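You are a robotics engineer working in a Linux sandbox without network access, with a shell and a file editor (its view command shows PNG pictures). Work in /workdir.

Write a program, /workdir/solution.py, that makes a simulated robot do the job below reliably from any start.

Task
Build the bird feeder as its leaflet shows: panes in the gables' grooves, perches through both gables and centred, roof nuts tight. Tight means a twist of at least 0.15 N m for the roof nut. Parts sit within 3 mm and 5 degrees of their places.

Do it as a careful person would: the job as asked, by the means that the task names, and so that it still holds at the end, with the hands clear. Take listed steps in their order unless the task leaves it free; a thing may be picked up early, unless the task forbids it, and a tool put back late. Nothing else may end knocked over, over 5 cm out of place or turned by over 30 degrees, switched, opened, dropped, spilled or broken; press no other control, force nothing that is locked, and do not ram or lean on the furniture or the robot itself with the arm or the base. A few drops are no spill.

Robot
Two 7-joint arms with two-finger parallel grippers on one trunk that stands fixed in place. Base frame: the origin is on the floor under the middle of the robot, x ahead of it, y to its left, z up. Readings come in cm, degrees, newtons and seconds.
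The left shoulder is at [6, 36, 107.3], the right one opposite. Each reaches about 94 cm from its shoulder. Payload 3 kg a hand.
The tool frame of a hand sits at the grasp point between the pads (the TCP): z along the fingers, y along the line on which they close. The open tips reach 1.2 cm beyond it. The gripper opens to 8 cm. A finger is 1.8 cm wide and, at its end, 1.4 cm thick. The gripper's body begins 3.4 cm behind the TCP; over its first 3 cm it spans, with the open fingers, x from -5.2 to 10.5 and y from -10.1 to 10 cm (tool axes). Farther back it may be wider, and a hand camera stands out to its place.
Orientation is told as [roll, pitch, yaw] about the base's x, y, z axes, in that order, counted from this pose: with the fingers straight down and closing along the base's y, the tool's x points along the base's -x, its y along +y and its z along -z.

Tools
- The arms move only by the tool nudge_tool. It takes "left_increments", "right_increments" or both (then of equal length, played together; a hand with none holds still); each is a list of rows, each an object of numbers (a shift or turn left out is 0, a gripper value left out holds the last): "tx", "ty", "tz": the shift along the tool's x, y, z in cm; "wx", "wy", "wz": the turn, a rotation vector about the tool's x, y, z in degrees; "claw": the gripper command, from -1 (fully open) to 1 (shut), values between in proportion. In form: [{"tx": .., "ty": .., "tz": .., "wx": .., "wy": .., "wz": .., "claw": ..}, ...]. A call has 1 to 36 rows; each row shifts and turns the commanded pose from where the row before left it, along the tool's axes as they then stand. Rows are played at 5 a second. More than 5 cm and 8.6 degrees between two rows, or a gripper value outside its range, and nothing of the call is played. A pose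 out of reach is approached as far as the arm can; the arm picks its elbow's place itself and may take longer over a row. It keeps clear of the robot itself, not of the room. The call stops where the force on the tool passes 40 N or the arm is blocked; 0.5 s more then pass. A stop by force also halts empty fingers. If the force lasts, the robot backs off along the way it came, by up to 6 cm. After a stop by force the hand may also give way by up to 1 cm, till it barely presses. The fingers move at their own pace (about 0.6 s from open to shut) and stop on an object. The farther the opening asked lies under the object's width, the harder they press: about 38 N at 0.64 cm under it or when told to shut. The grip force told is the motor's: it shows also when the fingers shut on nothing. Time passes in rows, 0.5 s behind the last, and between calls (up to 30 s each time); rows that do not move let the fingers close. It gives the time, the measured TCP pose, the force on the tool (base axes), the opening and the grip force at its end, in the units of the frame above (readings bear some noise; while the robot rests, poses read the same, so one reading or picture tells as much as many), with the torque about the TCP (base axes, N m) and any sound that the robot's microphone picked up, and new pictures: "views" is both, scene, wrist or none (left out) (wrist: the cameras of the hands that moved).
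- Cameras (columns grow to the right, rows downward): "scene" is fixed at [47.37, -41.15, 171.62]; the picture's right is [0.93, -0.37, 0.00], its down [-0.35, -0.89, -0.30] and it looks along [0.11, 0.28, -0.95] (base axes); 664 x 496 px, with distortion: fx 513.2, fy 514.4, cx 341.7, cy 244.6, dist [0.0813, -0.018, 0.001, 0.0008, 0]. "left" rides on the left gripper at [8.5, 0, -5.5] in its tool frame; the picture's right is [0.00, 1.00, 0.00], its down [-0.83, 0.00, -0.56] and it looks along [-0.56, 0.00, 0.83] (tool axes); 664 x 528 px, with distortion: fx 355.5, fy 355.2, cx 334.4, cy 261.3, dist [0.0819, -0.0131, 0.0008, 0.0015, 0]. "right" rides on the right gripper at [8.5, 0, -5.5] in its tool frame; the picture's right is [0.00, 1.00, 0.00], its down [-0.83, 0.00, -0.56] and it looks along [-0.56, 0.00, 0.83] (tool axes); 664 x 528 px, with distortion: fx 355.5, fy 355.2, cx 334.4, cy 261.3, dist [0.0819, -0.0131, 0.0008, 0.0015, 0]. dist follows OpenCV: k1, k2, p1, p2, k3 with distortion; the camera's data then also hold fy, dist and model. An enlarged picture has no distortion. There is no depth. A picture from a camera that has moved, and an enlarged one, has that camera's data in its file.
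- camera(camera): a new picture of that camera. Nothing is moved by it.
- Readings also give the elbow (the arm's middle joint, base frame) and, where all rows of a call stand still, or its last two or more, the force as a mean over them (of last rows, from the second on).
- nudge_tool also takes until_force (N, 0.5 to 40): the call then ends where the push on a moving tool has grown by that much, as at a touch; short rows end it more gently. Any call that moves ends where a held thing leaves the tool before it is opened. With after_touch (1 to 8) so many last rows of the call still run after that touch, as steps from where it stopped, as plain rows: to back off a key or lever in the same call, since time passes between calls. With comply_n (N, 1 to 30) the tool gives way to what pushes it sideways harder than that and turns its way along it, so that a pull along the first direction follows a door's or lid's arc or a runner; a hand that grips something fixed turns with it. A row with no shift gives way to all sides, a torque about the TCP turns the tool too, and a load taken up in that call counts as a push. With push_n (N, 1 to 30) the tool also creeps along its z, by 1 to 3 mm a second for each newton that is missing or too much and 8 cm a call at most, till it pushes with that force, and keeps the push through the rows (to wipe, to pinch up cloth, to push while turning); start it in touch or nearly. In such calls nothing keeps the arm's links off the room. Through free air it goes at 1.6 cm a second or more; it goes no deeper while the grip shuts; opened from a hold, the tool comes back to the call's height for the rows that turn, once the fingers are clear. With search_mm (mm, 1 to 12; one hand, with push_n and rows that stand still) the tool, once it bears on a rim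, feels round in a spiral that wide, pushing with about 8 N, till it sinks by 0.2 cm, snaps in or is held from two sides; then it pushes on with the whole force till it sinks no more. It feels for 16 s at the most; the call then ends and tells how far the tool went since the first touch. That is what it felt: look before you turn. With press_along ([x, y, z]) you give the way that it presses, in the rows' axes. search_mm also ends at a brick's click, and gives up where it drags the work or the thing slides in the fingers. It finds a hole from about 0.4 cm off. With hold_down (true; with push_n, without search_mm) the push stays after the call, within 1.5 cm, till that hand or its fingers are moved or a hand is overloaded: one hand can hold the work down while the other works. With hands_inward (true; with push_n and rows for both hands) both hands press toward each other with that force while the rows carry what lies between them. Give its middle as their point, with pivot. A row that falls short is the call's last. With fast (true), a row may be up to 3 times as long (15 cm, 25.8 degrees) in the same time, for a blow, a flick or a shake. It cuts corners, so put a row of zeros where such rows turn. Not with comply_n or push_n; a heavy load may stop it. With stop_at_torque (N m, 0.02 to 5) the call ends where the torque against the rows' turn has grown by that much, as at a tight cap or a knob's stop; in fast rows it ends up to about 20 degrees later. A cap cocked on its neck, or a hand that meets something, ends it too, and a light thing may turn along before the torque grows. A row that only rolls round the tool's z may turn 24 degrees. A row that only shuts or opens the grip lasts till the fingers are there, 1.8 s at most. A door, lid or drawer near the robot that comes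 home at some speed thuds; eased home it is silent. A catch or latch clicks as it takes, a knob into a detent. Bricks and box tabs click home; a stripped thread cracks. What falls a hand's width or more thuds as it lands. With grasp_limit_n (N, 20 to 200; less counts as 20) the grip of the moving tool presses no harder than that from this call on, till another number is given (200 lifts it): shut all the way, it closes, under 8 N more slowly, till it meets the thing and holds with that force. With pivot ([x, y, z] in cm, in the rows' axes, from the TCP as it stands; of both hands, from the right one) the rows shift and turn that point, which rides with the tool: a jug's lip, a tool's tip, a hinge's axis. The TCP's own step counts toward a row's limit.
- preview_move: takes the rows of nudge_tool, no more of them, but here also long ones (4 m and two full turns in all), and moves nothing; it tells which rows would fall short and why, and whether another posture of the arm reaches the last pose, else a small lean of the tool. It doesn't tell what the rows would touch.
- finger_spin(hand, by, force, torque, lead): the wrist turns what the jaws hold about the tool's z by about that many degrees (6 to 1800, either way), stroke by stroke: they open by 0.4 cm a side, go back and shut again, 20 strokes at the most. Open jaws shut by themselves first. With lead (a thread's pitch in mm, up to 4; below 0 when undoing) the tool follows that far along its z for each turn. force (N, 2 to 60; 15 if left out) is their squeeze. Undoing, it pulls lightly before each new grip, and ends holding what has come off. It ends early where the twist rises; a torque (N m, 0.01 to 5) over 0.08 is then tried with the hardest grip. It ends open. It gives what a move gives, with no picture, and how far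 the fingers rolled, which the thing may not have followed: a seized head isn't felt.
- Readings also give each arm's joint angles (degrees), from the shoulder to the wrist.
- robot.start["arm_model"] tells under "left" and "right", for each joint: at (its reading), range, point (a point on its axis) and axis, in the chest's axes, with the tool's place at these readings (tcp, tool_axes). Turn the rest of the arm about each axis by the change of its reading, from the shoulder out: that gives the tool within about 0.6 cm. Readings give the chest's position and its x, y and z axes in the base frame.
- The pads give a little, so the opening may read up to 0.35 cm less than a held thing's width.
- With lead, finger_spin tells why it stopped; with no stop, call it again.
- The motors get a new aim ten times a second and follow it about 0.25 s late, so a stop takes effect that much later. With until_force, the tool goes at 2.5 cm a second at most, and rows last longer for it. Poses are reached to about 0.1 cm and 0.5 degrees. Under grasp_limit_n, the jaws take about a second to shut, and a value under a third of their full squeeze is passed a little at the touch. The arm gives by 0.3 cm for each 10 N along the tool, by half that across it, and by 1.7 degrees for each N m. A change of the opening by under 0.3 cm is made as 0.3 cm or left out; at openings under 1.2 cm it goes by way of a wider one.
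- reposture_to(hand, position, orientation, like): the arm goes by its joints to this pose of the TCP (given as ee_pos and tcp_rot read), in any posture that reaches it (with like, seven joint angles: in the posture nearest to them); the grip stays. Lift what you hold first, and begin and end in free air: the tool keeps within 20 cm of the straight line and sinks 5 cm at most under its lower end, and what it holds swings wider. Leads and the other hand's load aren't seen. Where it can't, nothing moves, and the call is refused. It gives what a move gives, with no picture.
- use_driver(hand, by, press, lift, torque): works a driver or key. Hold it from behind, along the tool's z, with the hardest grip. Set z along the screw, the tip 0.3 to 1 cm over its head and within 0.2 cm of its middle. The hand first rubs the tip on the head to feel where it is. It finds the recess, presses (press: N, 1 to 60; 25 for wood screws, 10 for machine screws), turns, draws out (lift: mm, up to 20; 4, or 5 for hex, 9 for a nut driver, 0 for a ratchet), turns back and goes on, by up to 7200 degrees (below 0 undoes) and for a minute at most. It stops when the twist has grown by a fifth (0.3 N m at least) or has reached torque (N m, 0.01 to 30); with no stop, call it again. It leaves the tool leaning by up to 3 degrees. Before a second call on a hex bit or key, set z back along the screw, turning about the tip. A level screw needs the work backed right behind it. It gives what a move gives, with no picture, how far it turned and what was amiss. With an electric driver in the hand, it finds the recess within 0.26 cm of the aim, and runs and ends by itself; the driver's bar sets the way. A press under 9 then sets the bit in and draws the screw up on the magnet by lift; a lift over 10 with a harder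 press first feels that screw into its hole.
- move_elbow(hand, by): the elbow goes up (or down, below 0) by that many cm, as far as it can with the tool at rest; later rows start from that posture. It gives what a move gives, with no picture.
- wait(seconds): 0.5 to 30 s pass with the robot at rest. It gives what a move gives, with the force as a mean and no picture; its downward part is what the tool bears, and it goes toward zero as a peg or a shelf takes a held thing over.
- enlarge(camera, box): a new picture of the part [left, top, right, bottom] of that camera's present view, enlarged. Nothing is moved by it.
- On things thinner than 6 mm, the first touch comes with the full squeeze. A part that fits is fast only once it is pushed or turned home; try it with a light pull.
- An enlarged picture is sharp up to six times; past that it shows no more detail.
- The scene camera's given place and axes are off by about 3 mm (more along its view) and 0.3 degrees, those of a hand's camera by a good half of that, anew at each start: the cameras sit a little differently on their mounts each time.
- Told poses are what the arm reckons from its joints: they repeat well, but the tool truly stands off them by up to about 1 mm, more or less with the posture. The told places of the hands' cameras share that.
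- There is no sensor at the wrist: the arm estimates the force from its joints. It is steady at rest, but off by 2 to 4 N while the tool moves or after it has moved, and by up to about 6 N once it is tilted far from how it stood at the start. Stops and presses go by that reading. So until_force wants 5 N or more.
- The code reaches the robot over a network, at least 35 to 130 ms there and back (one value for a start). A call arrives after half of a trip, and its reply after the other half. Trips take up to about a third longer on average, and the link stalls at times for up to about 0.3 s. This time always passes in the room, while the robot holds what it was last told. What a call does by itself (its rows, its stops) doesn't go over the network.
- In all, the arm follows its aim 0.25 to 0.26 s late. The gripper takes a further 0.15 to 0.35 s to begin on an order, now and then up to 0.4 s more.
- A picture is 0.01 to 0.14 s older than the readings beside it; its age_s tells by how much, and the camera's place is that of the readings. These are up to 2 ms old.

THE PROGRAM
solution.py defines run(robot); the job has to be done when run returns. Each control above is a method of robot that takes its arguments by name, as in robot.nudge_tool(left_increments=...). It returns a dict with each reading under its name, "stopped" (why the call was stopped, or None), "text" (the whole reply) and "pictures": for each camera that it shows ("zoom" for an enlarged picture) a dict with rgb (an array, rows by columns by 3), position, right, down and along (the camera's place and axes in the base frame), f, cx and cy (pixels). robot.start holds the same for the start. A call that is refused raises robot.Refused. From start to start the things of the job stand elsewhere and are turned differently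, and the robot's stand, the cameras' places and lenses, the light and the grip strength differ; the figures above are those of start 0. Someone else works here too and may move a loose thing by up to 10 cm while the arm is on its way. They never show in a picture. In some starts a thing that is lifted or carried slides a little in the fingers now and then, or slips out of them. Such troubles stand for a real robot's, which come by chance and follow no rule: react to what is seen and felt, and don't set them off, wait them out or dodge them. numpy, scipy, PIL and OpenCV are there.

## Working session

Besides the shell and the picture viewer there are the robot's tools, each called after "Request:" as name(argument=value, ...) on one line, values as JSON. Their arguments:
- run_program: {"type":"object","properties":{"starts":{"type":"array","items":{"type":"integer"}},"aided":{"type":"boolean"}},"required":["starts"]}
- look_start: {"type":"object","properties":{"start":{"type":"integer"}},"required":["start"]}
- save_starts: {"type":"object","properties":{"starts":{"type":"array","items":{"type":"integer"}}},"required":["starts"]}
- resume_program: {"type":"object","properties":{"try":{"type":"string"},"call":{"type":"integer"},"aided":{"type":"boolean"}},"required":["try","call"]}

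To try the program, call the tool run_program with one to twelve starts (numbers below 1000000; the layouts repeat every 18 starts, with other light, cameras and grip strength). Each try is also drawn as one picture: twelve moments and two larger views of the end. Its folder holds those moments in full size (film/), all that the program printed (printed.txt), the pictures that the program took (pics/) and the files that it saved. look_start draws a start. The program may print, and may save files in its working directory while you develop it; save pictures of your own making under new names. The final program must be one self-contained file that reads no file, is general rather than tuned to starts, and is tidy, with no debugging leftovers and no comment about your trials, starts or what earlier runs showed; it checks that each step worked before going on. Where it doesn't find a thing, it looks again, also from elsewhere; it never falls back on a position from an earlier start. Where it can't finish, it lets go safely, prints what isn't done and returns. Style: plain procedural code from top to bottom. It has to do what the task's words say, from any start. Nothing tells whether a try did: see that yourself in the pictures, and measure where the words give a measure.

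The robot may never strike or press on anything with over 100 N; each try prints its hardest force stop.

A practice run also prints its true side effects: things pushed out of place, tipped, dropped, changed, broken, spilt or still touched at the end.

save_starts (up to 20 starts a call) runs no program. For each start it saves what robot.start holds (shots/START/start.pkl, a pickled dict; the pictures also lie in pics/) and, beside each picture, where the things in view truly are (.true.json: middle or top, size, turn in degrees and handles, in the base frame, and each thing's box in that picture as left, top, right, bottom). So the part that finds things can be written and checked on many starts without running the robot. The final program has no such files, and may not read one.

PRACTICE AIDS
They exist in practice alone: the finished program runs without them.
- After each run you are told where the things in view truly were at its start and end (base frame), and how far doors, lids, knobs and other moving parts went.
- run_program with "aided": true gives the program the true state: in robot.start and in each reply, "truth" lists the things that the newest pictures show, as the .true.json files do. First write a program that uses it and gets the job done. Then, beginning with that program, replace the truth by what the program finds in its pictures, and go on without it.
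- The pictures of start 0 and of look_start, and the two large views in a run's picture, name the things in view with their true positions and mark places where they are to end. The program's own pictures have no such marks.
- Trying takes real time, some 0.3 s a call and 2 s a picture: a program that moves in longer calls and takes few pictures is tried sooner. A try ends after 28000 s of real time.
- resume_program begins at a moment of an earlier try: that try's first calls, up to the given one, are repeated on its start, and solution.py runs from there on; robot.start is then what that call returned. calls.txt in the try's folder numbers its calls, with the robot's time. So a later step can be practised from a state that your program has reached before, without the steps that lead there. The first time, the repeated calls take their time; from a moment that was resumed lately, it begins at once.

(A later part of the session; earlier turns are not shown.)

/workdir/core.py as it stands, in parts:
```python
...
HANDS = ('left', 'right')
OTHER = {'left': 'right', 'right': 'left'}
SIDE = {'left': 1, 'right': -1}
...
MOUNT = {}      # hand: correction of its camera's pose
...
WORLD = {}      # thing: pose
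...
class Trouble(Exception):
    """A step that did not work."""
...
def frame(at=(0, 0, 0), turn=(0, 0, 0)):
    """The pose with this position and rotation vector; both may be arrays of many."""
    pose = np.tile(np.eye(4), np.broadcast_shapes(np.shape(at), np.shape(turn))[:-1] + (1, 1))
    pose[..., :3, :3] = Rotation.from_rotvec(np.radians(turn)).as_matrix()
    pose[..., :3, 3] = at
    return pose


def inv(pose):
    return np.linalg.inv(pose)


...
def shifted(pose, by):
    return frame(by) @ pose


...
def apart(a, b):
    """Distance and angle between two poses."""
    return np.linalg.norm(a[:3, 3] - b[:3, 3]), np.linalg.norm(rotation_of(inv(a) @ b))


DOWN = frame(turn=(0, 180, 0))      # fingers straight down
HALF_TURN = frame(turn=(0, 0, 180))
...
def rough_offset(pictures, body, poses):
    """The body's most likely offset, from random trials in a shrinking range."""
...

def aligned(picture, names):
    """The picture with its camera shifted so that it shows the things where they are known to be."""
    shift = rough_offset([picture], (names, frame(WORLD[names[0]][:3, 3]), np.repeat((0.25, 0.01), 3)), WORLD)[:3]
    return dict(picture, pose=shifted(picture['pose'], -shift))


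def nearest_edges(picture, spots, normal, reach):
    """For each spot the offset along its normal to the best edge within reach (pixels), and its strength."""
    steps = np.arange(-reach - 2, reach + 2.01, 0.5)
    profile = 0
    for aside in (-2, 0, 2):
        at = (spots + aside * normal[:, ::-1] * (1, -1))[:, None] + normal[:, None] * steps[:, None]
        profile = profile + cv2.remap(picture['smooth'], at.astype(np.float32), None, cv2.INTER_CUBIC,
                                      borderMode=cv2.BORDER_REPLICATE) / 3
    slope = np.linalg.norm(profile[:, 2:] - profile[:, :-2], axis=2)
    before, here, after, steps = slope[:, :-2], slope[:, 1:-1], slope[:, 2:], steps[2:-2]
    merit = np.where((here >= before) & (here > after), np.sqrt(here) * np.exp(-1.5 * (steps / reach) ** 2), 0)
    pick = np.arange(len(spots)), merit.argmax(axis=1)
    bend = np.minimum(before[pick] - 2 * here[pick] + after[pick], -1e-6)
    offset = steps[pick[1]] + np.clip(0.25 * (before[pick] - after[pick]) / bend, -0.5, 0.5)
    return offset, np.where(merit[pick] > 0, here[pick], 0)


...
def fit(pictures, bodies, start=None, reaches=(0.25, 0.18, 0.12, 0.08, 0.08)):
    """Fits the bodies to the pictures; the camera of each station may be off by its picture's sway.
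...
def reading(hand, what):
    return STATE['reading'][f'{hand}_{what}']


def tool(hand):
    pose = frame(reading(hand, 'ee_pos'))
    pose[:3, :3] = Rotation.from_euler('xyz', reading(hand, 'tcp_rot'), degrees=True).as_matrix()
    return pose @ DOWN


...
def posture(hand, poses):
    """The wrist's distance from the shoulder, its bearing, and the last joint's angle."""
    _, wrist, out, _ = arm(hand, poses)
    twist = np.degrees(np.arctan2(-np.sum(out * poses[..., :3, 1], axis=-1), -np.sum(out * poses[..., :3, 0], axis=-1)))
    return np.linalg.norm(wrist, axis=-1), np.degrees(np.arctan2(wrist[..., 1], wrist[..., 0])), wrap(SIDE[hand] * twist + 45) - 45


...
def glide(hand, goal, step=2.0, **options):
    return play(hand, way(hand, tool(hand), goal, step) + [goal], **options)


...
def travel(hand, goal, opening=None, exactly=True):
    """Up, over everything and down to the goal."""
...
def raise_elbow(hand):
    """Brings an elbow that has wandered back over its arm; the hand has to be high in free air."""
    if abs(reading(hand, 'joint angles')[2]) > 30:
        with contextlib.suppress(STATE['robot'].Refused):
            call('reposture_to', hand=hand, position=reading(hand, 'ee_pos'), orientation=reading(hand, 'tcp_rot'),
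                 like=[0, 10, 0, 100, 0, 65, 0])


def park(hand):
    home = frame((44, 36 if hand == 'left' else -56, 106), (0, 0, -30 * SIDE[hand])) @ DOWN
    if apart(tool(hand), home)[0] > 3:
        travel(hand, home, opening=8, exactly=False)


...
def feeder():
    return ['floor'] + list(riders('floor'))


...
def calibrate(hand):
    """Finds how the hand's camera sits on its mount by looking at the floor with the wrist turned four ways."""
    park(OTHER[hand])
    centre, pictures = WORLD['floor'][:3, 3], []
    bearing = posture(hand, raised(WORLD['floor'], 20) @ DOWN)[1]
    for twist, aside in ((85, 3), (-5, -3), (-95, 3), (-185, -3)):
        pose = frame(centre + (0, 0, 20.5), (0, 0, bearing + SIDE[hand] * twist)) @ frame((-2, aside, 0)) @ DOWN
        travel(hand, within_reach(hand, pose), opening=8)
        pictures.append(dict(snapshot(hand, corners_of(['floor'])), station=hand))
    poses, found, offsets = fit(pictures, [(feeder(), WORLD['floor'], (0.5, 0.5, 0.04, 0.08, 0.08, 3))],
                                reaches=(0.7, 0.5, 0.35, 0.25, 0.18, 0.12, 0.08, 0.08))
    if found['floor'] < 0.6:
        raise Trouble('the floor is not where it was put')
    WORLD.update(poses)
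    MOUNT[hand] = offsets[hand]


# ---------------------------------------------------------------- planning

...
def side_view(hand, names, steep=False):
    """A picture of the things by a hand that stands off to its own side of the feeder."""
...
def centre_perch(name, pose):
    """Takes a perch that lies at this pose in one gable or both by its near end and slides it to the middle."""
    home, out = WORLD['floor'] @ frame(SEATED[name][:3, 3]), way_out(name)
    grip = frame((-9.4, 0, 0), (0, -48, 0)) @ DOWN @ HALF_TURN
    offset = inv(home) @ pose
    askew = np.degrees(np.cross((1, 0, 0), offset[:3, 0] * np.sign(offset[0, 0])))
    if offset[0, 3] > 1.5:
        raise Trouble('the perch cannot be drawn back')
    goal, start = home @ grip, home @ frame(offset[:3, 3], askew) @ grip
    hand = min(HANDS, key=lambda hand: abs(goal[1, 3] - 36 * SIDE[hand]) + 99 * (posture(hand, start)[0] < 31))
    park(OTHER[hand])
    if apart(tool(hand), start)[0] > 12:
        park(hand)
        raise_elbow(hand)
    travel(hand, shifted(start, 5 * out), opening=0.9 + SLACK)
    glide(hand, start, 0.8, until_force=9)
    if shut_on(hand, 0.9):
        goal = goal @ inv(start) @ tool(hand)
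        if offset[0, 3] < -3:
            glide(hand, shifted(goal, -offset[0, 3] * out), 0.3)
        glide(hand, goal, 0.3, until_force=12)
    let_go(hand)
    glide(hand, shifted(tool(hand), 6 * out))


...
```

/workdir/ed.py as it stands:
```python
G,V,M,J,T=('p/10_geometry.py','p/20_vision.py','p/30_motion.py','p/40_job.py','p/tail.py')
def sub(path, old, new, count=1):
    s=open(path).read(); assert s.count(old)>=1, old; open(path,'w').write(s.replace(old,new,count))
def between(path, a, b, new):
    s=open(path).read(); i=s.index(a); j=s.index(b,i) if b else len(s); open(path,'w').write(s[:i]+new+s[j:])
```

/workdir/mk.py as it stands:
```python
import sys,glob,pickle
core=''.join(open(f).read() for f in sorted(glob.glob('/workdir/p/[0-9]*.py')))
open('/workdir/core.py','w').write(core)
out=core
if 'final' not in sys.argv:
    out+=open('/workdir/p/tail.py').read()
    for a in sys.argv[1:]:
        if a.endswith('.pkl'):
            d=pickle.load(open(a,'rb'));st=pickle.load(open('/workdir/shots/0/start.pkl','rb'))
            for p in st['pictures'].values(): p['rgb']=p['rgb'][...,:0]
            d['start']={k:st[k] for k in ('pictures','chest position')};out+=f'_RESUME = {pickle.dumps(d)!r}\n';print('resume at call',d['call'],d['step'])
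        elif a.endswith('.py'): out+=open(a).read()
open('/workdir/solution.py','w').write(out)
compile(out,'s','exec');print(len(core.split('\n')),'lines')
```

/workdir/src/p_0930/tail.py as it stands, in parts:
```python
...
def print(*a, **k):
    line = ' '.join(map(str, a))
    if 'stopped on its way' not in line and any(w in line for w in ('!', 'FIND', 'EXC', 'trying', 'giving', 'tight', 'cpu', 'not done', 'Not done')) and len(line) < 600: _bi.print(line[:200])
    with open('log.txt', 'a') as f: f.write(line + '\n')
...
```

```bash
cd /workdir; cat > x7.py <<'EOF'
def assemble(steps):
    grip = frame((-9.4, 0, 0), (0, -48, 0)) @ DOWN @ HALF_TURN
    for hand in HANDS:
        for y in (4, -4, -11, -18, -25):
            for h in HANDS: park(h)
            raise_elbow(hand)
            start = frame((55.4, y, 77.7)) @ grip
            travel(hand, shifted(start, (-5, 0, 0)), opening=2.5, exactly=False)
            a = np.round(reading(hand, 'joint angles')), np.round(apart(tool(hand), shifted(start, (-5, 0, 0))), 1)
            glide(hand, start, 0.8)
            b = np.round(reading(hand, 'joint angles')), np.round(apart(tool(hand), start), 1)
            glide(hand, shifted(start, (-4, 0, 0)))
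            side_view(hand, feeder())
            _bi.print(hand, y, np.round(posture(hand, start)), *a, *b, np.round(reading(hand, 'joint angles')))
    return []
EOF
python mk.py runs/047_start103/state_perch1.pkl x7.py
```

```text
resume at call 267 perch 1
2043 lines
```

Request:
resume_program(try="047_start103", call=267)

```text
start 103: the program ran to its end; ended at 942 s after 71 calls; force stops 0; side effects: none; picture: runs/049_start103/film.png
truly, at the start (base frame, cm): feeder floor middle [70.6, -8.7, 82.3], turned -96.0 degrees; gable middle [71.1, 14.3, 80.6], turned 1.0 degrees; seed fence middle [52.4, 13.9, 76.2], turned -89.0 degrees; window pane middle [61.1, 14.1, 78.1], turned -89.0 degrees; perch middle [53.6, -25.7, 75.6], turned -92.0 degrees; gable middle [77.1, 14.4, 80.6], turned 1.0 degrees; seed fence middle [56.6, 14.0, 76.2], turned -89.0 degrees; window pane middle [65.7, 14.2, 78.1], turned -89.0 degrees; perch middle [57.8, -25.9, 75.6], turned -92.0 degrees; seed ramp middle [63.5, -30.1, 75.0], turned -88.0 degrees; roof middle [75.4, -33.2, 76.6], turned -88.0 degrees; hanger bar middle [58.3, -3.2, 76.0], turned -68.0 degrees; roof nut middle [82.8, -11.4, 74.9], turned 65.0 degrees; roof nut middle [56.4, -12.2, 74.9], turned 157.0 degrees; board rack middle [64.7, 14.2, 75.5], turned -89.0 degrees; dowel rest middle [55.7, -25.8, 74.8], turned -92.0 degrees
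truly, at the end (base frame, cm): feeder floor middle [58.0, -3.8, 82.3], turned 0.0 degrees; gable middle [64.8, -3.8, 80.8], turned 0.0 degrees; seed fence middle [58.1, 0.8, 76.4], turned 180.0 degrees; window pane middle [58.0, -6.3, 81.9], turned 180.0 degrees; perch middle [53.6, -25.7, 75.6], turned -92.0 degrees; gable middle [51.2, -3.8, 80.8], turned 180.0 degrees; seed fence middle [58.0, -8.4, 76.4], turned -180.0 degrees; window pane middle [58.0, -1.1, 81.9], turned 180.0 degrees; perch middle [57.8, -25.9, 75.6], turned -92.0 degrees; seed ramp middle [58.0, -3.8, 77.0], turned 0.0 degrees; roof middle [75.4, -33.2, 76.6], turned -88.0 degrees; hanger bar middle [58.8, -42.9, 76.0], turned -44.0 degrees; roof nut middle [72.0, -16.1, 74.9], turned 49.0 degrees; roof nut middle [81.1, -17.0, 74.9], turned 153.0 degrees; apricot jam jar middle [58.5, -53.0, 77.3], turned -86.0 degrees; strawberry jam jar middle [58.5, -61.7, 77.3], turned -96.0 degrees
[720s c273]   ! off goal left [ 55.75  22.43 102.  ] [-26.  -2.  -0.] -85.0 by [ 9.37 33.71] joints [-154.  -15.  163.  119. -142.  -33.   48.] pred [ 43.  -9. -98.]
left 4 [ 43. -44. -20.] [-57. -67. 118. 150. -17. -22. -76.] [0.1 0.4] [-67. -68. 119. 144. -18. -24. -81.] [0.1 0.3] [-154.  -15.  163.  119. -142.  -33.   48.]
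[721s c275]   ! off goal left [ 44.  36. 106.] [-0. -0. -0.] -30.0 by [22.63 84.16] joints [-152.  -14.  162.  120. -143.  -33.   51.] pred [ 35.  -0. -30.]
left -4 [ 48. -51. -28.] [   2.   47.   53.  133. -119.   69.  -38.] [0.2 0.3] [   1.   48.   50.  128. -121.   64.  -43.] [0.1 0.2] [-82.  54.  97. 133. -39.  52. -46.]
left -11 [ 52. -55. -36.] [-62. -62. 123. 128. -15.   1. -80.] [0.3 0.1] [-70. -63. 124. 123. -17.  -1. -82.] [0.1 0.1] [-90.  24. 102. 136.   2.  42. -75.]
left -18 [ 57. -59. -44.] [-67. -62. 128. 115. -18.  11. -78.] [0.1 0.2] [-75. -63. 129. 110. -19.   9. -80.] [0.  0.2] [-93.  17. 104. 135.  12.  42. -83.]
left -25 [ 62. -63. -54.] [-73. -65. 132.  99. -17.  21. -80.] [0.1 0.1] [-80. -66. 134.  94. -17.  20. -84.] [0.  0.1] [-104.    9.  114.  135.   24.   45.  -92.]
right 4 [ 48.  51. -28.] [  48.   30.    8.  130. -107.   43.  -27.] [0.1 0.2] [  45.   33.    6.  125. -108.   39.  -31.] [0.1 0.4] [  48.   -6.  -47.  134.   28.   52. -102.]
right -4 [ 43.  44. -20.] [  44.   25.    5.  140. -118.   41.  -19.] [0.2 0.3] [  42.   27.    1.  134. -120.   37.  -22.] [0.1 0.3] [-92.  50.  98. 134. -31.  52. -60.]
right -11 [ 39.  37. -14.] [  44.   20.   -2.  148. -129.   39.  -11.] [0.3 0.5] [  43.   24.   -6.  141. -133.   36.  -12.] [0.  0.2] [-92.  50.  98. 134. -31.  52. -60.]
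right -18 [36. 29. -9.] [  57.   18.  -21.  154. -143.   37.    1.] [0.3 0.4] [  53.   23.  -22.  146. -147.   33.    0.] [0.  0.4] [-92.  53.  98. 134. -35.  54. -56.]
right -25 [33. 19. -5.] [ 133.  -30. -125.  163. -156.   55.  -30.] [0.1 0.2] [ 134.  -33. -127.  155. -156.   51.  -34.] [0.1 0.2] [ 88. -47. -82. 134. -28.  52. -61.]
Not done []
cpu 1 end [942s c338]
```

```bash
cd /workdir; for d in runs/0[2-4]*; do n=$(grep -c "  tight " $d/log.txt 2>/dev/null); if [ "${n:-0}" -ge 2 ]; then echo "$(basename $d) $(grep '  tight ' $d/log.txt | sed 's/.*tight //' | tr '\n' '|')"; fi; done | cut -c1-200
```

```text
021_start41 ----------------.-.-.-.-.-.-T-T-T-T- [58.65, -7.82, 91.48]|----------------.-.-.-.-.-.-.-T-TST-T- [67.13, -9.56, 91.49]|
024_start71 ----------------.-.-.-.-.-.-T-TST-T-|.-T-TST-TS|
026_start71 ----------------.-.-.-.-TST-T-TSTST-T-T-TST-TSTST-TST-TS|----------------T-.-.-.-.STST-TS.ST-T-TST-.ST-TSTSTSTSTS|
027_start71 .----D5 39.8|.------.----D18 39.8|T-D7 39.8|
030_start72 .------T-T-.--D16 30.6|.------D10 30.8|T-D17 30.8|
030_start80 .----D7 39.7|.------T-T-T-T- 39.8|.-D8 39.8|
030_start82 .------T-.--D17 43.7|.-----D8 43.8|T-T-T-T- 43.8|
030_start88 T-.----D10 32.7|.------T-T-T-TD7 32.9|T-T-T-D4 32.9|
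039_start91 T-T-T-.---D7 37.9|.------D6 38.1|TD4 38.1|
040_start92 .------.---D4 25.6|.------.--D11 25.6|T-T-T-.--D16 25.6|
040_start93 .----D7 25.7|.------.-D8 25.7|T-.---D17 25.7|
042_start97 .------T-.-S----T-.------T-T-T- 23.8|.------T-.------T-.------.------T-.-----D8 23.8|T-.------.----D10 23.8|
042_start98 .---D10 35.9|.------.----D9 35.9|.--D9 35.9|
047_start100 .------T-.D10 39.7|.------T-T-T-D14 39.7|TS.-D14 39.7|
047_start101 .------T-.------.---D11 27.8|.----SD4 27.8|.------T-.-----D14 27.8|
047_start102 .------T-T-T-T- 34.8|.-----D7 34.8|TST-T-T- 34.8|
047_start103 .------D14 38.6|.------D6 38.8|T-D13 38.8|
047_start104 .------.----D5 27.8|.------D18 27.9|T-D8 27.9|
047_start99 T-.------T-D16 40.6|.------T-T-D14 40.8|T-D10 40.8|
```

```bash
cd /workdir; grep -n "== nut 1" -A75 runs/047_start101/log.txt | cut -c1-170 | grep -v "best\|cand" | head -120
```

```text
222:[1612s c581] == nut 1
223-[1626s c585] take nut 1 right cost 0.2 grip [0.  0.  1.9] lean/yaw [ 0. -0.  0.] 58.0 stretch/q7 [ 43.5 -52.5]
224-[1636s c588]   fit103 nut 1 q0.90 d[0.13 0.01 0.01] [ 0.01 -0.    0.02] sway 0.00/0.00
225-[1649s c595]   took nut 1 gap 2.11 26.9
226-[1658s c599]   fit104 nut 1 q0.88 d[ 0.05 -0.    0.1 ] [-0.11 -0.63  0.  ] | floor q0.79 d[ 0.02  0.06 -0.  ] [-0.1   0.12 -0.12] sway 0.01/0.01 0.07/0.22
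227-[1658s c599]   fit105 nut 1 q0.87 d[ 0.05 -0.01  0.11] [-1.04 -0.76 -0.  ] | floor q0.79 d[ 0.02  0.06 -0.  ] [-0.1   0.11 -0.13] sway 0.01/0.01 0.06/0.22
228-[1666s c601]   slid: left -0.14 F [0.8, -1.6, 3.0] off [-0.01 -0.02 -0.14] q [  4.  27.  15. 104.  -9.  50. -32.] pred -38
229-[1817s c698]   fit106 floor q0.30 d[-0.03  0.12 -0.04] [ 0.12  0.06 -0.84] sway 0.01/0.02
230-[1826s c705]   fit107 floor q0.00 d[ 0.06 -0.03  0.01] [0.07 0.02 0.07] sway 0.01/0.01
231-[1828s c707]   fit108 floor q0.33 d[ 0.06 -0.04  0.01] [ 0.08 -0.02  0.05] sway 0.00/0.01
232-[1830s c709]   fit109 floor q0.23 d[ 0.05 -0.04  0.01] [ 0.06 -0.06  0.08] sway 0.01/0.01
233-[1831s c711]   fit110 floor q0.10 d[ 0.04 -0.04  0.01] [ 0.09 -0.05 -0.02] sway 0.01/0.01
234-[1833s c713]   fit111 floor q0.47 d[ 0.03 -0.04  0.02] [ 0.05 -0.02 -0.01] sway 0.01/0.01
235-[1835s c715]   fit112 floor q0.47 d[ 0.05 -0.04  0.02] [ 0.04  0.01 -0.06] sway 0.01/0.00
236-[1836s c717]   fit113 floor q0.00 d[ 0.04 -0.04  0.02] [ 0.02  0.03 -0.03] sway 0.02/0.00
237-[1844s c723]   fit114 floor q0.00 d[0.07 0.01 0.01] [ 0.08 -0.04  0.15] sway 0.00/0.02
238-[1846s c725]   fit115 floor q0.30 d[ 0.06 -0.02  0.  ] [ 0.06 -0.04  0.1 ] sway 0.00/0.01
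239-[1852s c731]   fit116 floor q0.00 d[0.07 0.   0.01] [ 0.06 -0.02  0.11] sway 0.00/0.01
240-[1854s c733]   fit117 floor q0.23 d[0.07 0.   0.01] [ 0.07 -0.03  0.06] sway 0.00/0.01
241-[1856s c735]   fit118 floor q0.30 d[ 0.05 -0.02  0.01] [ 0.05 -0.07  0.02] sway 0.01/0.01
242-[1857s c737]   fit119 floor q0.10 d[ 0.02 -0.03  0.02] [ 0.05 -0.06 -0.05] sway 0.01/0.01
243-[1859s c739]   fit120 floor q0.47 d[ 0.03 -0.03  0.01] [ 0.04 -0.   -0.05] sway 0.01/0.00
244-[1861s c741]   fit121 floor q0.47 d[ 0.04 -0.04  0.02] [ 0.04  0.01 -0.06] sway 0.01/0.00
245-[1863s c743]   fit122 floor q0.00 d[ 0.03 -0.02  0.02] [ 0.    0.04 -0.07] sway 0.02/0.01
246-[1870s c749]   fit123 floor q0.00 d[ 0.06 -0.01 -0.01] [ 0.08 -0.03 -0.07] sway 0.01/0.01
247-[1872s c751]   fit124 floor q0.30 d[ 0.07 -0.03 -0.01] [ 0.08 -0.02 -0.11] sway 0.01/0.01
248-[1875s c753]   fit125 floor q0.27 d[ 0.04 -0.   -0.  ] [ 0.06 -0.06  0.  ] sway 0.00/0.01
249-[1877s c755]   fit126 floor q0.13 d[ 0.06  0.05 -0.  ] [  0.05  -0.06 -11.54] sway 0.00/0.01
250-[1882s c757]   tight .------T-.------.---D11 27.8
251-[1890s c761]   fit127 floor q0.54 d[ 0.07 -0.05 -0.03] [-0.09 -0.02 -0.56] sway 0.07/0.11 0.31/0.06
252-[1890s c761]   fit128 nut 1 q0.79 d[-0.01 -0.   -0.01] [ 0.16 -0.39 -0.  ] | floor q0.83 d[ 0.01  0.04 -0.  ] [-0.02  0.01  0.13] sway 0.05/0.07 0.10/0.30
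253-[1890s c761]   seat nut 1 [-0.06 -0.02 -0.01] [ 0.16 -0.4  -0.13]
254-[1890s c761] == nut 2
255-[1903s c765] take nut 2 right cost 0.2 grip [0.  0.  1.9] lean/yaw [0. 0. 0.] 61.0 stretch/q7 [ 56.6 -58.2]
256-[1913s c768]   fit129 nut 2 q0.88 d[-0.48 -0.05  0.  ] [ 0.   -0.   -0.02] sway 0.00/0.00
257-[1923s c773]   took nut 2 gap 2.14 27.6
258-[1932s c777]   fit130 nut 2 q0.86 d[-0.1  -0.   -0.02] [-0.03 -0.61 -0.  ] | floor q0.90 d[ 0.01 -0.01 -0.07] [-0.03  0.19 -0.18] sway 0.01/0.04 0.13/0.28
259-[1932s c777]   fit131 nut 2 q0.89 d[-0.1  -0.01 -0.02] [-0.34 -0.6  -0.01] | floor q0.90 d[ 0.02 -0.01 -0.07] [-0.03  0.19 -0.18] sway 0.01/0.04 0.12/0.27
260-[1941s c780]   slid: left -0.22 F [-0.2, 0.1, 2.1] off [ 0.    0.04 -0.22] q [  6.  16.  16. 122.  -7.  44. -16.] pred -21
261-[2098s c877]   fit132 floor q0.00 d[ 0.01 -0.19 -0.04] [ 0.1  -0.04 -0.8 ] sway 0.01/0.01
262-[2108s c884]   fit133 floor q0.57 d[-0.04 -0.05  0.02] [-0.01  0.02  0.2 ] sway 0.02/0.00
263-[2110s c886]   fit134 floor q0.51 d[-0.04 -0.07  0.01] [0.08 0.02 0.05] sway 0.01/0.01
264-[2111s c888]   fit135 floor q0.41 d[-0.02 -0.11  0.02] [0.11 0.04 0.09] sway 0.01/0.01
265-[2113s c890]   fit136 floor q0.43 d[-0.02 -0.08  0.03] [ 0.09  0.09 -0.05] sway 0.02/0.01
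266-[2116s c892]   fit137 floor q0.57 d[-0.   -0.03  0.03] [ 0.03  0.07 -0.44] sway 0.02/0.01
267-[2118s c894]   fit138 floor q0.49 d[ 0.04 -0.03  0.03] [ 0.03  0.01 -4.57] sway 0.02/0.00
268-[2122s c896]   tight .----SD4 27.8
269-[2131s c900]   fit139 floor q0.49 d[ 0.07 -0.17  0.05] [ 0.   -0.12 -0.56] sway 0.21/0.11 0.17/0.22
270-[2131s c900]   fit140 nut 2 q0.80 d[0.02 0.02 0.  ] [ 0.42 -0.44  0.  ] | floor q0.84 d[ 0.04  0.03 -0.  ] [-0.02  0.01  0.23] sway 0.15/0.10 0.09/0.38
271-[2131s c900]   seat nut 2 [-0.02  0.05  0.01] [ 0.42 -0.46 -0.23]
272:[2131s c900] == nut 1
273-[2142s c902]   elbow left [ 66.  23. -50.  84.  21.  92.  15.] [25. 16.  1. 85.  5. 90. 25.]
274-[2156s c908]   fit141 floor q0.00 d[ 0.    0.01 -0.04] [ 0.09  0.05 -0.17] sway 0.02/0.02
275-[2165s c915]   fit142 floor q0.00 d[ 0.03  0.   -0.01] [0.07 0.01 0.  ] sway 0.01/0.01
276-[2167s c917]   fit143 floor q0.00 d[ 0.02  0.01 -0.  ] [ 0.08 -0.02  0.05] sway 0.00/0.01
277-[2169s c919]   fit144 floor q0.00 d[ 0.02 -0.    0.  ] [0.07 0.02 0.04] sway 0.00/0.01
278-[2170s c921]   fit145 floor q0.00 d[ 0.01 -0.   -0.  ] [0.08 0.02 0.01] sway 0.00/0.01
279-[2172s c923]   fit146 floor q0.00 d[-0.   -0.02  0.01] [0.06 0.05 0.  ] sway 0.01/0.01
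280-[2174s c925]   fit147 floor q0.00 d[ 0.01 -0.01  0.01] [ 0.04  0.07 -0.01] sway 0.01/0.01
281-[2176s c927]   fit148 floor q0.00 d[-0.01 -0.02  0.01] [ 0.01  0.07 -0.01] sway 0.01/0.01
282-[2184s c933]   fit149 floor q0.00 d[ 0.03  0.   -0.01] [ 0.07  0.01 -0.16] sway 0.01/0.01
283-[2186s c935]   fit150 floor q0.00 d[ 0.01  0.01 -0.  ] [ 0.08 -0.01 -0.14] sway 0.00/0.01
284-[2192s c941]   fit151 floor q0.00 d[ 0.03  0.02 -0.02] [ 0.07  0.02 -0.16] sway 0.02/0.01
285-[2194s c943]   fit152 floor q0.00 d[ 0.02  0.03 -0.01] [ 0.07 -0.01 -0.16] sway 0.01/0.01
286-[2196s c945]   fit153 floor q0.00 d[ 0.01  0.03 -0.01] [ 0.05  0.02 -0.15] sway 0.01/0.01
287-[2198s c947]   fit154 floor q0.00 d[ 0.    0.01 -0.  ] [ 0.05  0.04 -0.16] sway 0.00/0.01
288-[2200s c949]   fit155 floor q0.00 d[0.   0.06 0.  ] [ 0.05  0.04 -3.25] sway 0.01/0.01
289-[2202s c951]   fit156 floor q0.00 d[ 0.02  0.03 -0.  ] [  0.05   0.03 -14.63] sway 0.00/0.01
290-[2206s c953]   tight .------T-.-----D14 27.8
291-[2215s c957]   fit157 floor q0.59 d[ 0.11  0.04 -0.02] [-0.11 -0.04 -0.68] sway 0.04/0.22 0.18/0.19
292-[2215s c957]   fit158 nut 1 q0.78 d[-0.02  0.01 -0.01] [ 0.17 -0.38  0.  ] | floor q0.82 d[-0.01  0.   -0.  ] [-0.01  0.01  0.36] sway 0.09/0.05 0.07/0.26
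293-[2215s c957]   seat nut 1 [-0.05 -0.02 -0.01] [ 0.17 -0.4  -0.36]
294-[2215s c957] == perch 1
295-[2240s c965]   fit159 floor q0.44 d[ 0.41 -0.32  0.05] [ 0.01  0.11 -0.12] sway 0.08/0.21 0.20/0.28
296-[2240s c965]   fit160 perch 1 q0.82 d[-0.04 -0.02 -0.01] [-0.    0.15 -0.08] | floor q0.80 d[-0.04 -0.03  0.  ] [-0.01  0.01 -0.15] sway 0.03/0.11 0.06/0.27
297-[2240s c965]   fit161 perch 1 q0.82 d[-0.06 -0.02 -0.01] [-0.    0.16 -0.08] | floor q0.80 d[-0.02 -0.03  0.  ] [-0.01  0.01 -0.15] sway 0.04/0.10 0.06/0.27
298-[2240s c965]   fit162 perch 1 q0.84 d[-0.06 -0.02 -0.01] [-0.    0.17 -0.08] | floor q0.80 d[-0.02 -0.03  0.  ] [-0.01  0.01 -0.15] sway 0.04/0.10 0.06/0.27
299-[2240s c965]   seat perch 1 [-0.06 -0.05 -0.  ] [-0.01  0.19  0.06]
300-[2240s c965] == perch 2
301-[2269s c973]   fit163 floor q0.62 d[ 0.33 -0.36  0.04] [ 0.02  0.16 -0.28] sway 0.19/0.28 0.31/0.12
302-[2269s c973]   fit164 perch 2 q0.87 d[-0.02 -0.01  0.  ] [-0.    0.01 -0.06] | floor q0.79 d[-0.03 -0.   -0.  ] [-0.01  0.   -0.09] sway 0.05/0.26 0.04/0.07
303-[2269s c973]   fit165 perch 2 q0.87 d[-0.03 -0.01  0.01] [-0.    0.01 -0.06] | floor q0.79 d[-0.02 -0.   -0.  ] [-0.01  0.   -0.08] sway 0.04/0.26 0.05/0.07
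304-[2269s c973]   fit166 perch 2 q0.87 d[-0.03 -0.01  0.01] [-0.    0.01 -0.06] | floor q0.79 d[-0.02 -0.   -0.  ] [-0.01  0.   -0.08] sway 0.04/0.26 0.05/0.07
305-[2269s c973]   seat perch 2 [-0.05 -0.01  0.  ] [-0.01 -0.01  0.02]
306-The feeder is built.
307-shares {'rack': [0.7, 0.75, 0.7, 0.69, 0.73, 0.7, 0.7, 0.71, 0.73, 0.73, 0.74, 0.7, 0.73, 0.68, 0.68, 0.67, 0.76, 0.68, 0.69, 0.72, 0.84, 0.86, 0.84, 0.84, 0.81, 0.84
308-cpu 432 end [2285s c975]
```

```bash
cd /workdir; cat > e.py <<'EOF'
from ed import *
between(V,'def aligned(picture, names):','def nearest_edges','''def aligned(picture, names, spread=0.25):
    """The picture with its camera shifted so that it shows the things where they are known to be."""
    body = names, frame(WORLD[names[0]][:3, 3]), np.repeat((spread, 0.01), 3)
    return dict(picture, pose=shifted(picture['pose'], -rough_offset([picture], body, WORLD)[:3]))


''')
between(J,"    poses, found, offsets = fit(pictures, [(feeder(), WORLD['floor'], (0.5, 0.5, 0.04, 0.08, 0.08, 3))],","# ---------------------------------------------------------------- planning",'''    rough = frame(np.mean([inv(p['pose']) @ aligned(p, ['floor'], 0.4)['pose'] for p in pictures], axis=0)[:3, 3])
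    poses, found, offsets = fit([dict(p, pose=p['pose'] @ rough) for p in pictures],
                                [(feeder(), WORLD['floor'], (0.5, 0.5, 0.04, 0.08, 0.08, 3))],
                                reaches=(0.5, 0.35, 0.25, 0.18, 0.12, 0.08, 0.08))
    if found['floor'] < 0.7:
        raise Trouble('the floor is not where it was put')
    WORLD.update(poses)
    MOUNT[hand] = rough @ offsets[hand]


''')
sub(J,'''    for hand in HANDS:
        calibrate(hand)
''','''    for hand in HANDS:
        if hand not in MOUNT:
            calibrate(hand)
''')
sub(J,'''    hand = min(HANDS, key=lambda hand: abs(goal[1, 3] - 36 * SIDE[hand]) + 99 * (posture(hand, start)[0] < 31))
    park(OTHER[hand])
    if apart(tool(hand), start)[0] > 12:
        park(hand)
        raise_elbow(hand)
''','''    hand = min(HANDS, key=lambda hand: abs(posture(hand, start)[0] - 55))   # a folded arm cannot point ahead
    park(OTHER[hand])
    park(hand)
    raise_elbow(hand)
''')
EOF
python e.py; python mk.py; awk 'length>120' core.py | wc -l; awk 'length>120 {print NR": "length}' core.py | tr '\n' ' '; python -c "import pyflakes" ; python -c "import pycodestyle"; python -c "import black"
```

```text
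2045 lines
59
390: 121 442: 125 454: 128 479: 125 549: 122 602: 130 618: 122 654: 124 674: 129 677: 134 680: 124 728: 131 735: 135 739: 126 751: 121 863: 122 908: 123 911: 130 959: 136 962: 131 964: 126 974: 130 976: 124 978: 125 982: 124 985: 129 1017: 124 1037: 123 1177: 128 1217: 129 1225: 123 1229: 122 1241: 121 1244: 121 1255: 122 1258: 125 1267: 121 1306: 126 1328: 121 1347: 132 1391: 137 1490: 124 1520: 124 1524: 125 1547: 125 1550: 121 1583: 122 1776: 134 1842: 126 1856: 141 1859: 130 1874: 124 1875: 125 1880: 141 1884: 121 1893: 128 1894: 123 1930: 124 1943: 121 Traceback (most recent call last):
  File "<string>", line 1, in <module>
    import pyflakes
ModuleNotFoundError: No module named 'pyflakes'
Traceback (most recent call last):
  File "<string>", line 1, in <module>
    import pycodestyle
ModuleNotFoundError: No module named 'pycodestyle'
Traceback (most recent call last):
  File "<string>", line 1, in <module>
    import black
ModuleNotFoundError: No module named 'black'
```

```bash
cd /workdir; cp -r p src/p_1030; for f in p/[0-9]*.py; do awk -v f=$f 'length>120 {print f":"NR": "$0}' $f; done
```

```text
p/20_vision.py:79:     return np.mean((field[..., 0] * (nx * nx - ny * ny) + field[..., 1] * 2 * nx * ny) * inside(picture, spots), axis=-1)
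p/20_vision.py:131:             'weight': np.clip((strength - 2) / 6, 0, 1), 'hit': (np.abs(offset) < max(0.04 * scale, 0.9)) & (strength > 3.5)}
p/20_vision.py:143:     spread = np.concatenate([body[2] for body in bodies] + [np.repeat(sway, 3) * (1, 1, 2, 1, 1, 1) for sway in sways.values()])
p/20_vision.py:168:                 change[:, b] = np.hstack([way @ axes[:3, :3], np.radians(np.cross(local - axes[:3, 3], way) @ axes[:3, :3])])
p/20_vision.py:238:         plain = np.linalg.norm(lookup(picture['hue'], pixels(picture, carry(inv(picture['pose']), GRID))), axis=-1) < 0.13
p/20_vision.py:291:         colour = np.array([sum(lookup(suits[name], pixels(picture, centres + carry(turn, some) @ to_camera[:3, :3].T)).sum(axis=1)
p/20_vision.py:307:     warp = cv2.getPerspectiveTransform(*(np.float32(pixels(p, carry(inv(p['pose']), square))) for p in (before, picture)))
p/20_vision.py:343:             spread = (spots - spots.mean(axis=1, keepdims=True)) * local[..., 2:].mean(axis=1, keepdims=True) / picture['f']
p/20_vision.py:363:         poses, found, sways = fit(pictures, [([name], middle_of(name, guess), (0.2, 0.2, 0.2, 2, 2, 2))], {**WORLD, name: guess})
p/20_vision.py:366:             view, cloud = dict(picture, pose=picture['pose'] @ sways[picture['station']]), carry(poses[name], shape_of(name)['cloud'])
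p/20_vision.py:369:             colours.append(lookup(suits, pixels(view, carry(inv(view['pose']), cloud[in_sight(view, cloud, poses, name)]))))
p/30_motion.py:45:     return np.linalg.norm(wrist, axis=-1), np.degrees(np.arctan2(wrist[..., 1], wrist[..., 0])), wrap(SIDE[hand] * twist + 45) - 45
p/30_motion.py:52:     return shoulder(hand) + np.stack([flange, wrist + 7 * across, wrist - 7 * across] + [wrist - d * forearm for d in (0, 10, 20)], -2)
p/30_motion.py:56:     return np.linalg.norm(points[points[:, 2] > TABLE + 1, None] - arm_balls(hand, pose), axis=2).min(initial=99) - ARM_RADIUS
p/30_motion.py:68:     return min(HANDS, key=lambda hand: min(np.max(strain(hand, poses)), 99) + abs(poses[0][1, 3] - 36 * SIDE[hand]) / 40)
p/30_motion.py:180:     corners = [start] + [within_reach(hand, raised(pose, max(height - pose[2, 3], 0))) for pose in (start, goal)] + [goal]
p/30_motion.py:225:     pose[:3, :3] = Rotation.from_matrix(np.column_stack([picture['right'], picture['down'], picture['along']])).as_matrix()
p/30_motion.py:228:     return dict(picture, pose=pose, hand=hand, station=(hand, STATE['reading']['t']), sway=sway if hand in MOUNT else (0.15, 0.2),
p/40_job.py:34:     'floor': {'grips': grips(0.6, [(ROD_X, 14.3, 0)], (0, -15, 15), (90, 270)) + grips(0.6, [(ROD_X, 14.3, 1)], (0, -15, 15), (0, 180)),
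p/40_job.py:37:              'pinches': pinches(1, 3.4, (0, 2.5, 4, 5.2), [0.6]) + pinches(2, 2, (0, 2.5, 5.2), [1]), 'seats': seats([(0, 0, 2)])},
p/40_job.py:39:               'pinches': pinches(2, 3.15, (0, 1.2, 2.4, 3.6, 4.6), [1.64]) + pinches(1, 0.6, (0, 2.4, 4.6), (0.9, 1.64, 2.4)),
p/40_job.py:49:              'pinches': pinches(2, 7, (0, 0.9, 1.8, 2.7, 3.6, 4.5, 5.5), [3.5]) + pinches(1, 0.3, (0, 2.8, 5.6), (0.9, 3.5, 6.1)),
p/40_job.py:51:     'perch': {'entry': 16.9, 'short': 2.6, 'sinks': 0.08, 'grips': grips(0.9, [(8.3, 0, 0), (8.3, 0.82, 1)], yaws=(0, 180)),
p/40_job.py:53:               'seats': [[frame((0, 6.4 * s, 3.78), (-roll * s, 0, 0)) @ HALF_TURN for roll in (4, 8, 14)] for s in (1, -1)]},
p/40_job.py:57:             'pinches': pinches(1, 1.6, (0, 3, 4.7), [0.4]) + pinches(2, 0.8, (3, 4.7), [0.4]) + pinches(0, 2.8, [0], [2.4]),
p/40_job.py:60:             'pinches': pinches(1, 2.2, [0], [1.25]), 'seats': seats([(ROD_X, 0, ROD_TOP), (-ROD_X, 0, ROD_TOP)], (STROKE / 2,))},
p/40_job.py:92:     places = {name: ('rack', frame((x, 0, 0.68 if 'gable' in name else 0.6), (0, 0, 90))) for name, x in RACK_SLOTS.items()}
p/40_job.py:112:     return [{name: frame((0, 0, 0.45 * (kind_of(name) == 'perch'))), **riders(name)} for name in names if name not in away]
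p/40_job.py:252:     poses, found, _ = fit([snapshot(hand, corners_of(names), (0.02, 0.04))], [(names, frame(WORLD[names[0]][:3, 3]), ON_TABLE)])
p/40_job.py:292:     failed = sum(3 * (np.linalg.norm((poses - pose)[:, :3, 1:] * (3, 3, 1), axis=(1, 2)) < 1.5) for pose in MISSED.get(name, ()))
p/40_job.py:300:             caught = np.all(np.abs(carry(inv(poses[i]), others) + (0, 0, 1.1)) < (0.9, option['opening'] / 2, 2.3), axis=1)
p/40_job.py:304:                          for hand, cost in costs.items() if cost[i] < np.inf and arm_room(hand, poses[i], everything) > 0]
p/40_job.py:316:     return can_be_had(name, [{'take': turn @ frame(turn=(tilt, 0, 0)) @ grip, 'grip': grip, 'cost': cost + 2 * abs(tilt),
p/40_job.py:319:                              for grip, cost, width in part_of(name)['grips'] for turn in turns_of(name) for tilt in tilts
p/40_job.py:330:     """Ways to pinch a part however it lies. Jaws that come askew turn it as they shut, unless they hold it by its rim."""
p/40_job.py:333:     for (axis, width, point), (s, spin), (tilt, yaw) in itertools.product(part_of(name)['pinches'], enumerate(spins), skews):
p/40_job.py:342:                 options += [{'take': spin @ jaws @ skew @ depth, 'grip': jaws @ skew @ depth if by_rim else jaws @ depth,
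p/40_job.py:381:     return np.array([(x, y, z) for x in np.linspace(x0, x1, int(x1 - x0) + 2) for y in np.linspace(y0, y1, int(y1 - y0) + 2)])
p/40_job.py:403:         cost[in_the_way(name, sites)] += (6 if name == 'ramp' else 1) if usual_ways(name) or other_ways(name) else np.inf
p/40_job.py:422:                and clearance(take, width + SLACK, points) > 0.6 + margin for take in pose @ turns_of(name) @ grip for hand in HANDS)
p/40_job.py:466:     if not (glide(hand, shifted(goal, 2.4 * up)) or play(hand, [shifted(goal, d * up) for d in np.linspace(2.2, 0, 10)], until_force=9)):
p/40_job.py:565:     room, near = np.minimum(room_map(points), STATE['rim'] + 1), points[np.linalg.norm(points - middle[:3, 3], axis=1) < 26]
p/40_job.py:595:     tops = np.array([cloud[np.argmax(cloud[:, 2] - 3 * np.linalg.norm(cloud[:, :2] - spot[:2], axis=1))] for spot in spots])
p/40_job.py:599:     costs = np.array([strain(hand, poses) for hand in HANDS]) + np.linalg.norm(tops - cloud.mean(axis=0), axis=1) + lean / 10
p/40_job.py:622:     for side, length, lean, yaw, aside, hand in itertools.product((onward, -onward), (4.5, 3.5, 2.5), (0, -20, 20), (0, 180),
p/40_job.py:625:         x, y, z = end_face[:, 0].mean() + aside, end_face[:, 1].mean() - 2.3 * side, max(end_face[:, 2].min() + 0.3, 1.2)
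p/40_job.py:658:         raise Trouble(f'the {kind_of(name)} ' + ('had to be drawn out first' if drag(name) else 'cannot be cleared away'))
p/40_job.py:851:     poses, _, _ = fit([snapshot(hand, corners_of(feeder()), (0.02, 0.04))], [(feeder(), WORLD[name], (0.1, 0.1, 0.04, 0.1, 0.1, 10))])
p/40_job.py:917:     choice = plan(name, ways, [WORLD['floor'] @ seat for seat in free], way_out(name) * max(part['entry'], 12), part['short'])
p/40_job.py:931:                 ways += [{'hand': OTHER[giver], 'take': pose, 'grip': grip, 'width': width, 'cost': cost + 4 * (3 - room)}] * int(room > 1.5)
p/40_job.py:934:     ends = [(frame(), jaws, abs(point[2] - shape_of(name)['middle'][2]), width) for axis, width, point in part_of(name)['pinches']
p/40_job.py:949:     between = Rotation.align_vectors([(0, 1, 0)], [tools['right'][:3, 2] - tools['left'][:3, 2]])[0].as_rotvec(degrees=True)
p/40_job.py:950:     turns = np.array([frame(turn=(roll, 0, yaw)) @ frame(turn=(0, pitch, 0)) for roll in (0, -15, 15) for yaw in (0, -25, 25)
p/40_job.py:955:     cost = np.repeat(np.maximum(12 - least(room_map(points[points[:, 2] > TABLE + 3.5]), frame(cells), np.zeros((1, 3))), 0), len(turns)) / 2
p/40_job.py:959:         cost += 20 * np.maximum(fingers[:, 2] + 0.7, 0) + 20 * np.maximum(fingers[:, 0], 0) + np.abs(poses[:, 1, 3]) / 15
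p/40_job.py:968:     pictures = [with_colours(snapshot(h, corners_of([name]) + RANDOM.normal(size=(len(corners_of([name])), 3)))) for h in HANDS]
p/40_job.py:969:     guesses = tool(hand) @ frame(*RANDOM.normal(size=(2, 3000, 3)) * np.array([[(0.5, 0.2, 0.4)], [(8, 20, 6)]])) @ thought
p/40_job.py:1005:     """Takes a part and brings it to a free seat; one that lies badly is first freed, set up or passed between the hands."""
p/40_job.py:1018:     STATE['errand'] = (insert, choice['hand'], choice['seat']) if 'seat' in choice else (hand_over, choice['hand'], None)
```

```bash
cd /workdir; grep -n "linalg.norm" core.py | cut -c1-175; grep -c "length" core.py; grep -n "length" core.py | cut -c1-140; grep -n "pixels(" core.py | cut -c1-170;  grep -n "\['cloud'\]" core.py | cut -c1-170
```

```text
57:    return vectors / (np.linalg.norm(vectors, axis=-1, keepdims=True) + 1e-12)
82:    return np.linalg.norm(a[:3, 3] - b[:3, 3]), np.linalg.norm(rotation_of(inv(a) @ b))
95:    count = max(3, int(np.linalg.norm(b - a) / 0.35))
148:        count = int(max(np.linalg.norm(b - a), np.linalg.norm(c - a), np.linalg.norm(c - b)) / step * 2) + 1
381:    return cv2.GaussianBlur(field / (np.linalg.norm(field, axis=2, keepdims=True) + 25), (0, 0), max(blur, 0.7))
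424:    slope = np.linalg.norm(profile[:, 2:] - profile[:, :-2], axis=2)
534:        bare |= inside(picture, spots) & (np.linalg.norm(lookup(picture['hue'], spots), axis=-1) < 0.1)
549:        plain = np.linalg.norm(lookup(picture['hue'], pixels(picture, carry(inv(picture['pose']), GRID))), axis=-1) < 0.13
567:        if np.linalg.norm(np.subtract(HUES[kind_of(other)], HUES[kind_of(name)])) < 0.3:
621:    difference = cv2.morphologyEx(np.linalg.norm(new - old, axis=2), cv2.MORPH_OPEN, np.ones((4, 4)))
717:        stretch = np.linalg.norm(wrist, axis=-1)
728:    return np.linalg.norm(wrist, axis=-1), np.degrees(np.arctan2(wrist[..., 1], wrist[..., 0])), wrap(SIDE[hand] * twist + 45) - 45
739:    return np.linalg.norm(points[points[:, 2] > TABLE + 1, None] - arm_balls(hand, pose), axis=2).min(initial=99) - ARM_RADIUS
762:    lean = unit(axis) * np.degrees(np.arctan2(np.linalg.norm(axis), -pose[2, 2]))
774:    angle = np.hypot(turn, np.linalg.norm(goal_lean - lean))
1104:            places = places[np.linalg.norm(places - pose[:3, 3], axis=1) > 4]
1115:        if share > 0.4 and len(visited) < 3 and all(np.linalg.norm(middle - other) > 3 for other in visited):
1216:    points = everything[np.linalg.norm(everything - WORLD[name][:3, 3], axis=1) < 30]
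1217:    failed = sum(3 * (np.linalg.norm((poses - pose)[:, :3, 1:] * (3, 3, 1), axis=(1, 2)) < 1.5) for pose in MISSED.get(name, ()))
1359:    cost = np.maximum(3.5 - room, 0) ** 2 + np.linalg.norm(spots[:, :3, 3] - site[:3, 3], axis=1) / 12
1490:    room, near = np.minimum(room_map(points), STATE['rim'] + 1), points[np.linalg.norm(points - middle[:3, 3], axis=1) < 26]
1495:        return np.minimum(spare, 4).mean() - max(stretch - 66, 0) / 5 - np.linalg.norm(shift) / 50
1509:        if len(tried) < 16 and all(np.linalg.norm(shift - other) > 2 for other in tried):
1520:    tops = np.array([cloud[np.argmax(cloud[:, 2] - 3 * np.linalg.norm(cloud[:, :2] - spot[:2], axis=1))] for spot in spots])
1522:    lean = np.linalg.norm(leans, axis=1)
1524:    costs = np.array([strain(hand, poses) for hand in HANDS]) + np.linalg.norm(tops - cloud.mean(axis=0), axis=1) + lean / 10
1566:    points = points[np.linalg.norm(points - WORLD[name][:3, 3], axis=1) < 40]
2
1547:    for side, length, lean, yaw, aside, hand in itertools.product((onward, -onward), (4.5, 3.5, 2.5), (0, -20, 20), (0, 180),
1552:        shift = side * length * rack[:3, 1]
317:def pixels(picture, local):
328:    return pixels(picture, local), unit(across[..., :2]), local
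358:    seen = inside(picture, pixels(picture, local)) & (local[:, 2] > 2)
521:        spots = pixels(picture, carry(inv(picture['pose']), GRID.reshape(-1, 3)))
533:        spots = pixels(picture, carry(inv(picture['pose']), GRID))
549:        plain = np.linalg.norm(lookup(picture['hue'], pixels(picture, carry(inv(picture['pose']), GRID))), axis=-1) < 0.13
566:        spots = pixels(picture, carry(inv(picture['pose']) @ pose, corners))
572:        cv2.fillConvexPoly(suits, cv2.convexHull(np.rint(pixels(picture, corners)).astype(np.int32)), 0)
598:        near = cells[lookup(wide, pixels(picture, carry(to_camera, cells + (0, 0, every[:, 2].mean())))) > 0.3]
602:        colour = np.array([sum(lookup(suits[name], pixels(picture, centres + carry(turn, some) @ to_camera[:3, :3].T)).sum(axis=1)
618:    warp = cv2.getPerspectiveTransform(*(np.float32(pixels(p, carry(inv(p['pose']), square))) for p in (before, picture)))
630:        spots = pixels(picture, carry(inv(picture['pose']), points))
653:            spots = pixels(picture, local)
680:            colours.append(lookup(suits, pixels(view, carry(inv(view['pose']), cloud[in_sight(view, cloud, poses, name)]))))
903:        spots = np.clip(pixels(lens, carry(inv(camera_pose(hand)), points)), 0, size)
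585:        cloud = carry(pose, shape_of(name)['cloud'])
645:    marks = 0.85 * shape['cloud'][RANDOM.integers(len(shape['cloud']), size=40)] + 0.15 * shape['middle']
677:            view, cloud = dict(picture, pose=picture['pose'] @ sways[picture['station']]), carry(poses[name], shape_of(name)['cloud'])
820:    return np.vstack([STATE['clutter']] + [carry(pose, shape_of(name)['cloud'])
851:    body = HAND_POINTS if name is None else np.vstack([HAND_POINTS, carry(grip, shape_of(name)['cloud'])])
1310:    return least(room_map(carry(WORLD[name], shape_of(name)['cloud'])), sites, patch(-8.5, 8.5, -5.7, 5.7)) < 1.2
1336:    local = carry(inv(site) @ pose, shape_of(name)['cloud'])
1435:    cells, cloud = GRID[::4, ::4][STATE['rim'][::4, ::4] > 3], shape_of(name)['cloud'][::3]
1489:    middle, cloud = middle_of(name, pose), carry(pose, shape['cloud'])
1518:    cloud, starts = carry(WORLD[name], shape_of(name)['cloud']), []
1545:    cloud = carry(inv(rack) @ WORLD[name], shape_of(name)['cloud'])
1572:            swept = np.vstack([carry(shifted(goal, -part * shift), shape_of(name)['cloud']) for part in (0, 0.3, 0.6)])
1574:                if least(room_map(swept), WORLD[small], shape_of(small)['cloud']) < 1:
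1848:    fingers, body = carry(held, hand_points(gap, 1)), shape_of(name)['cloud']
```

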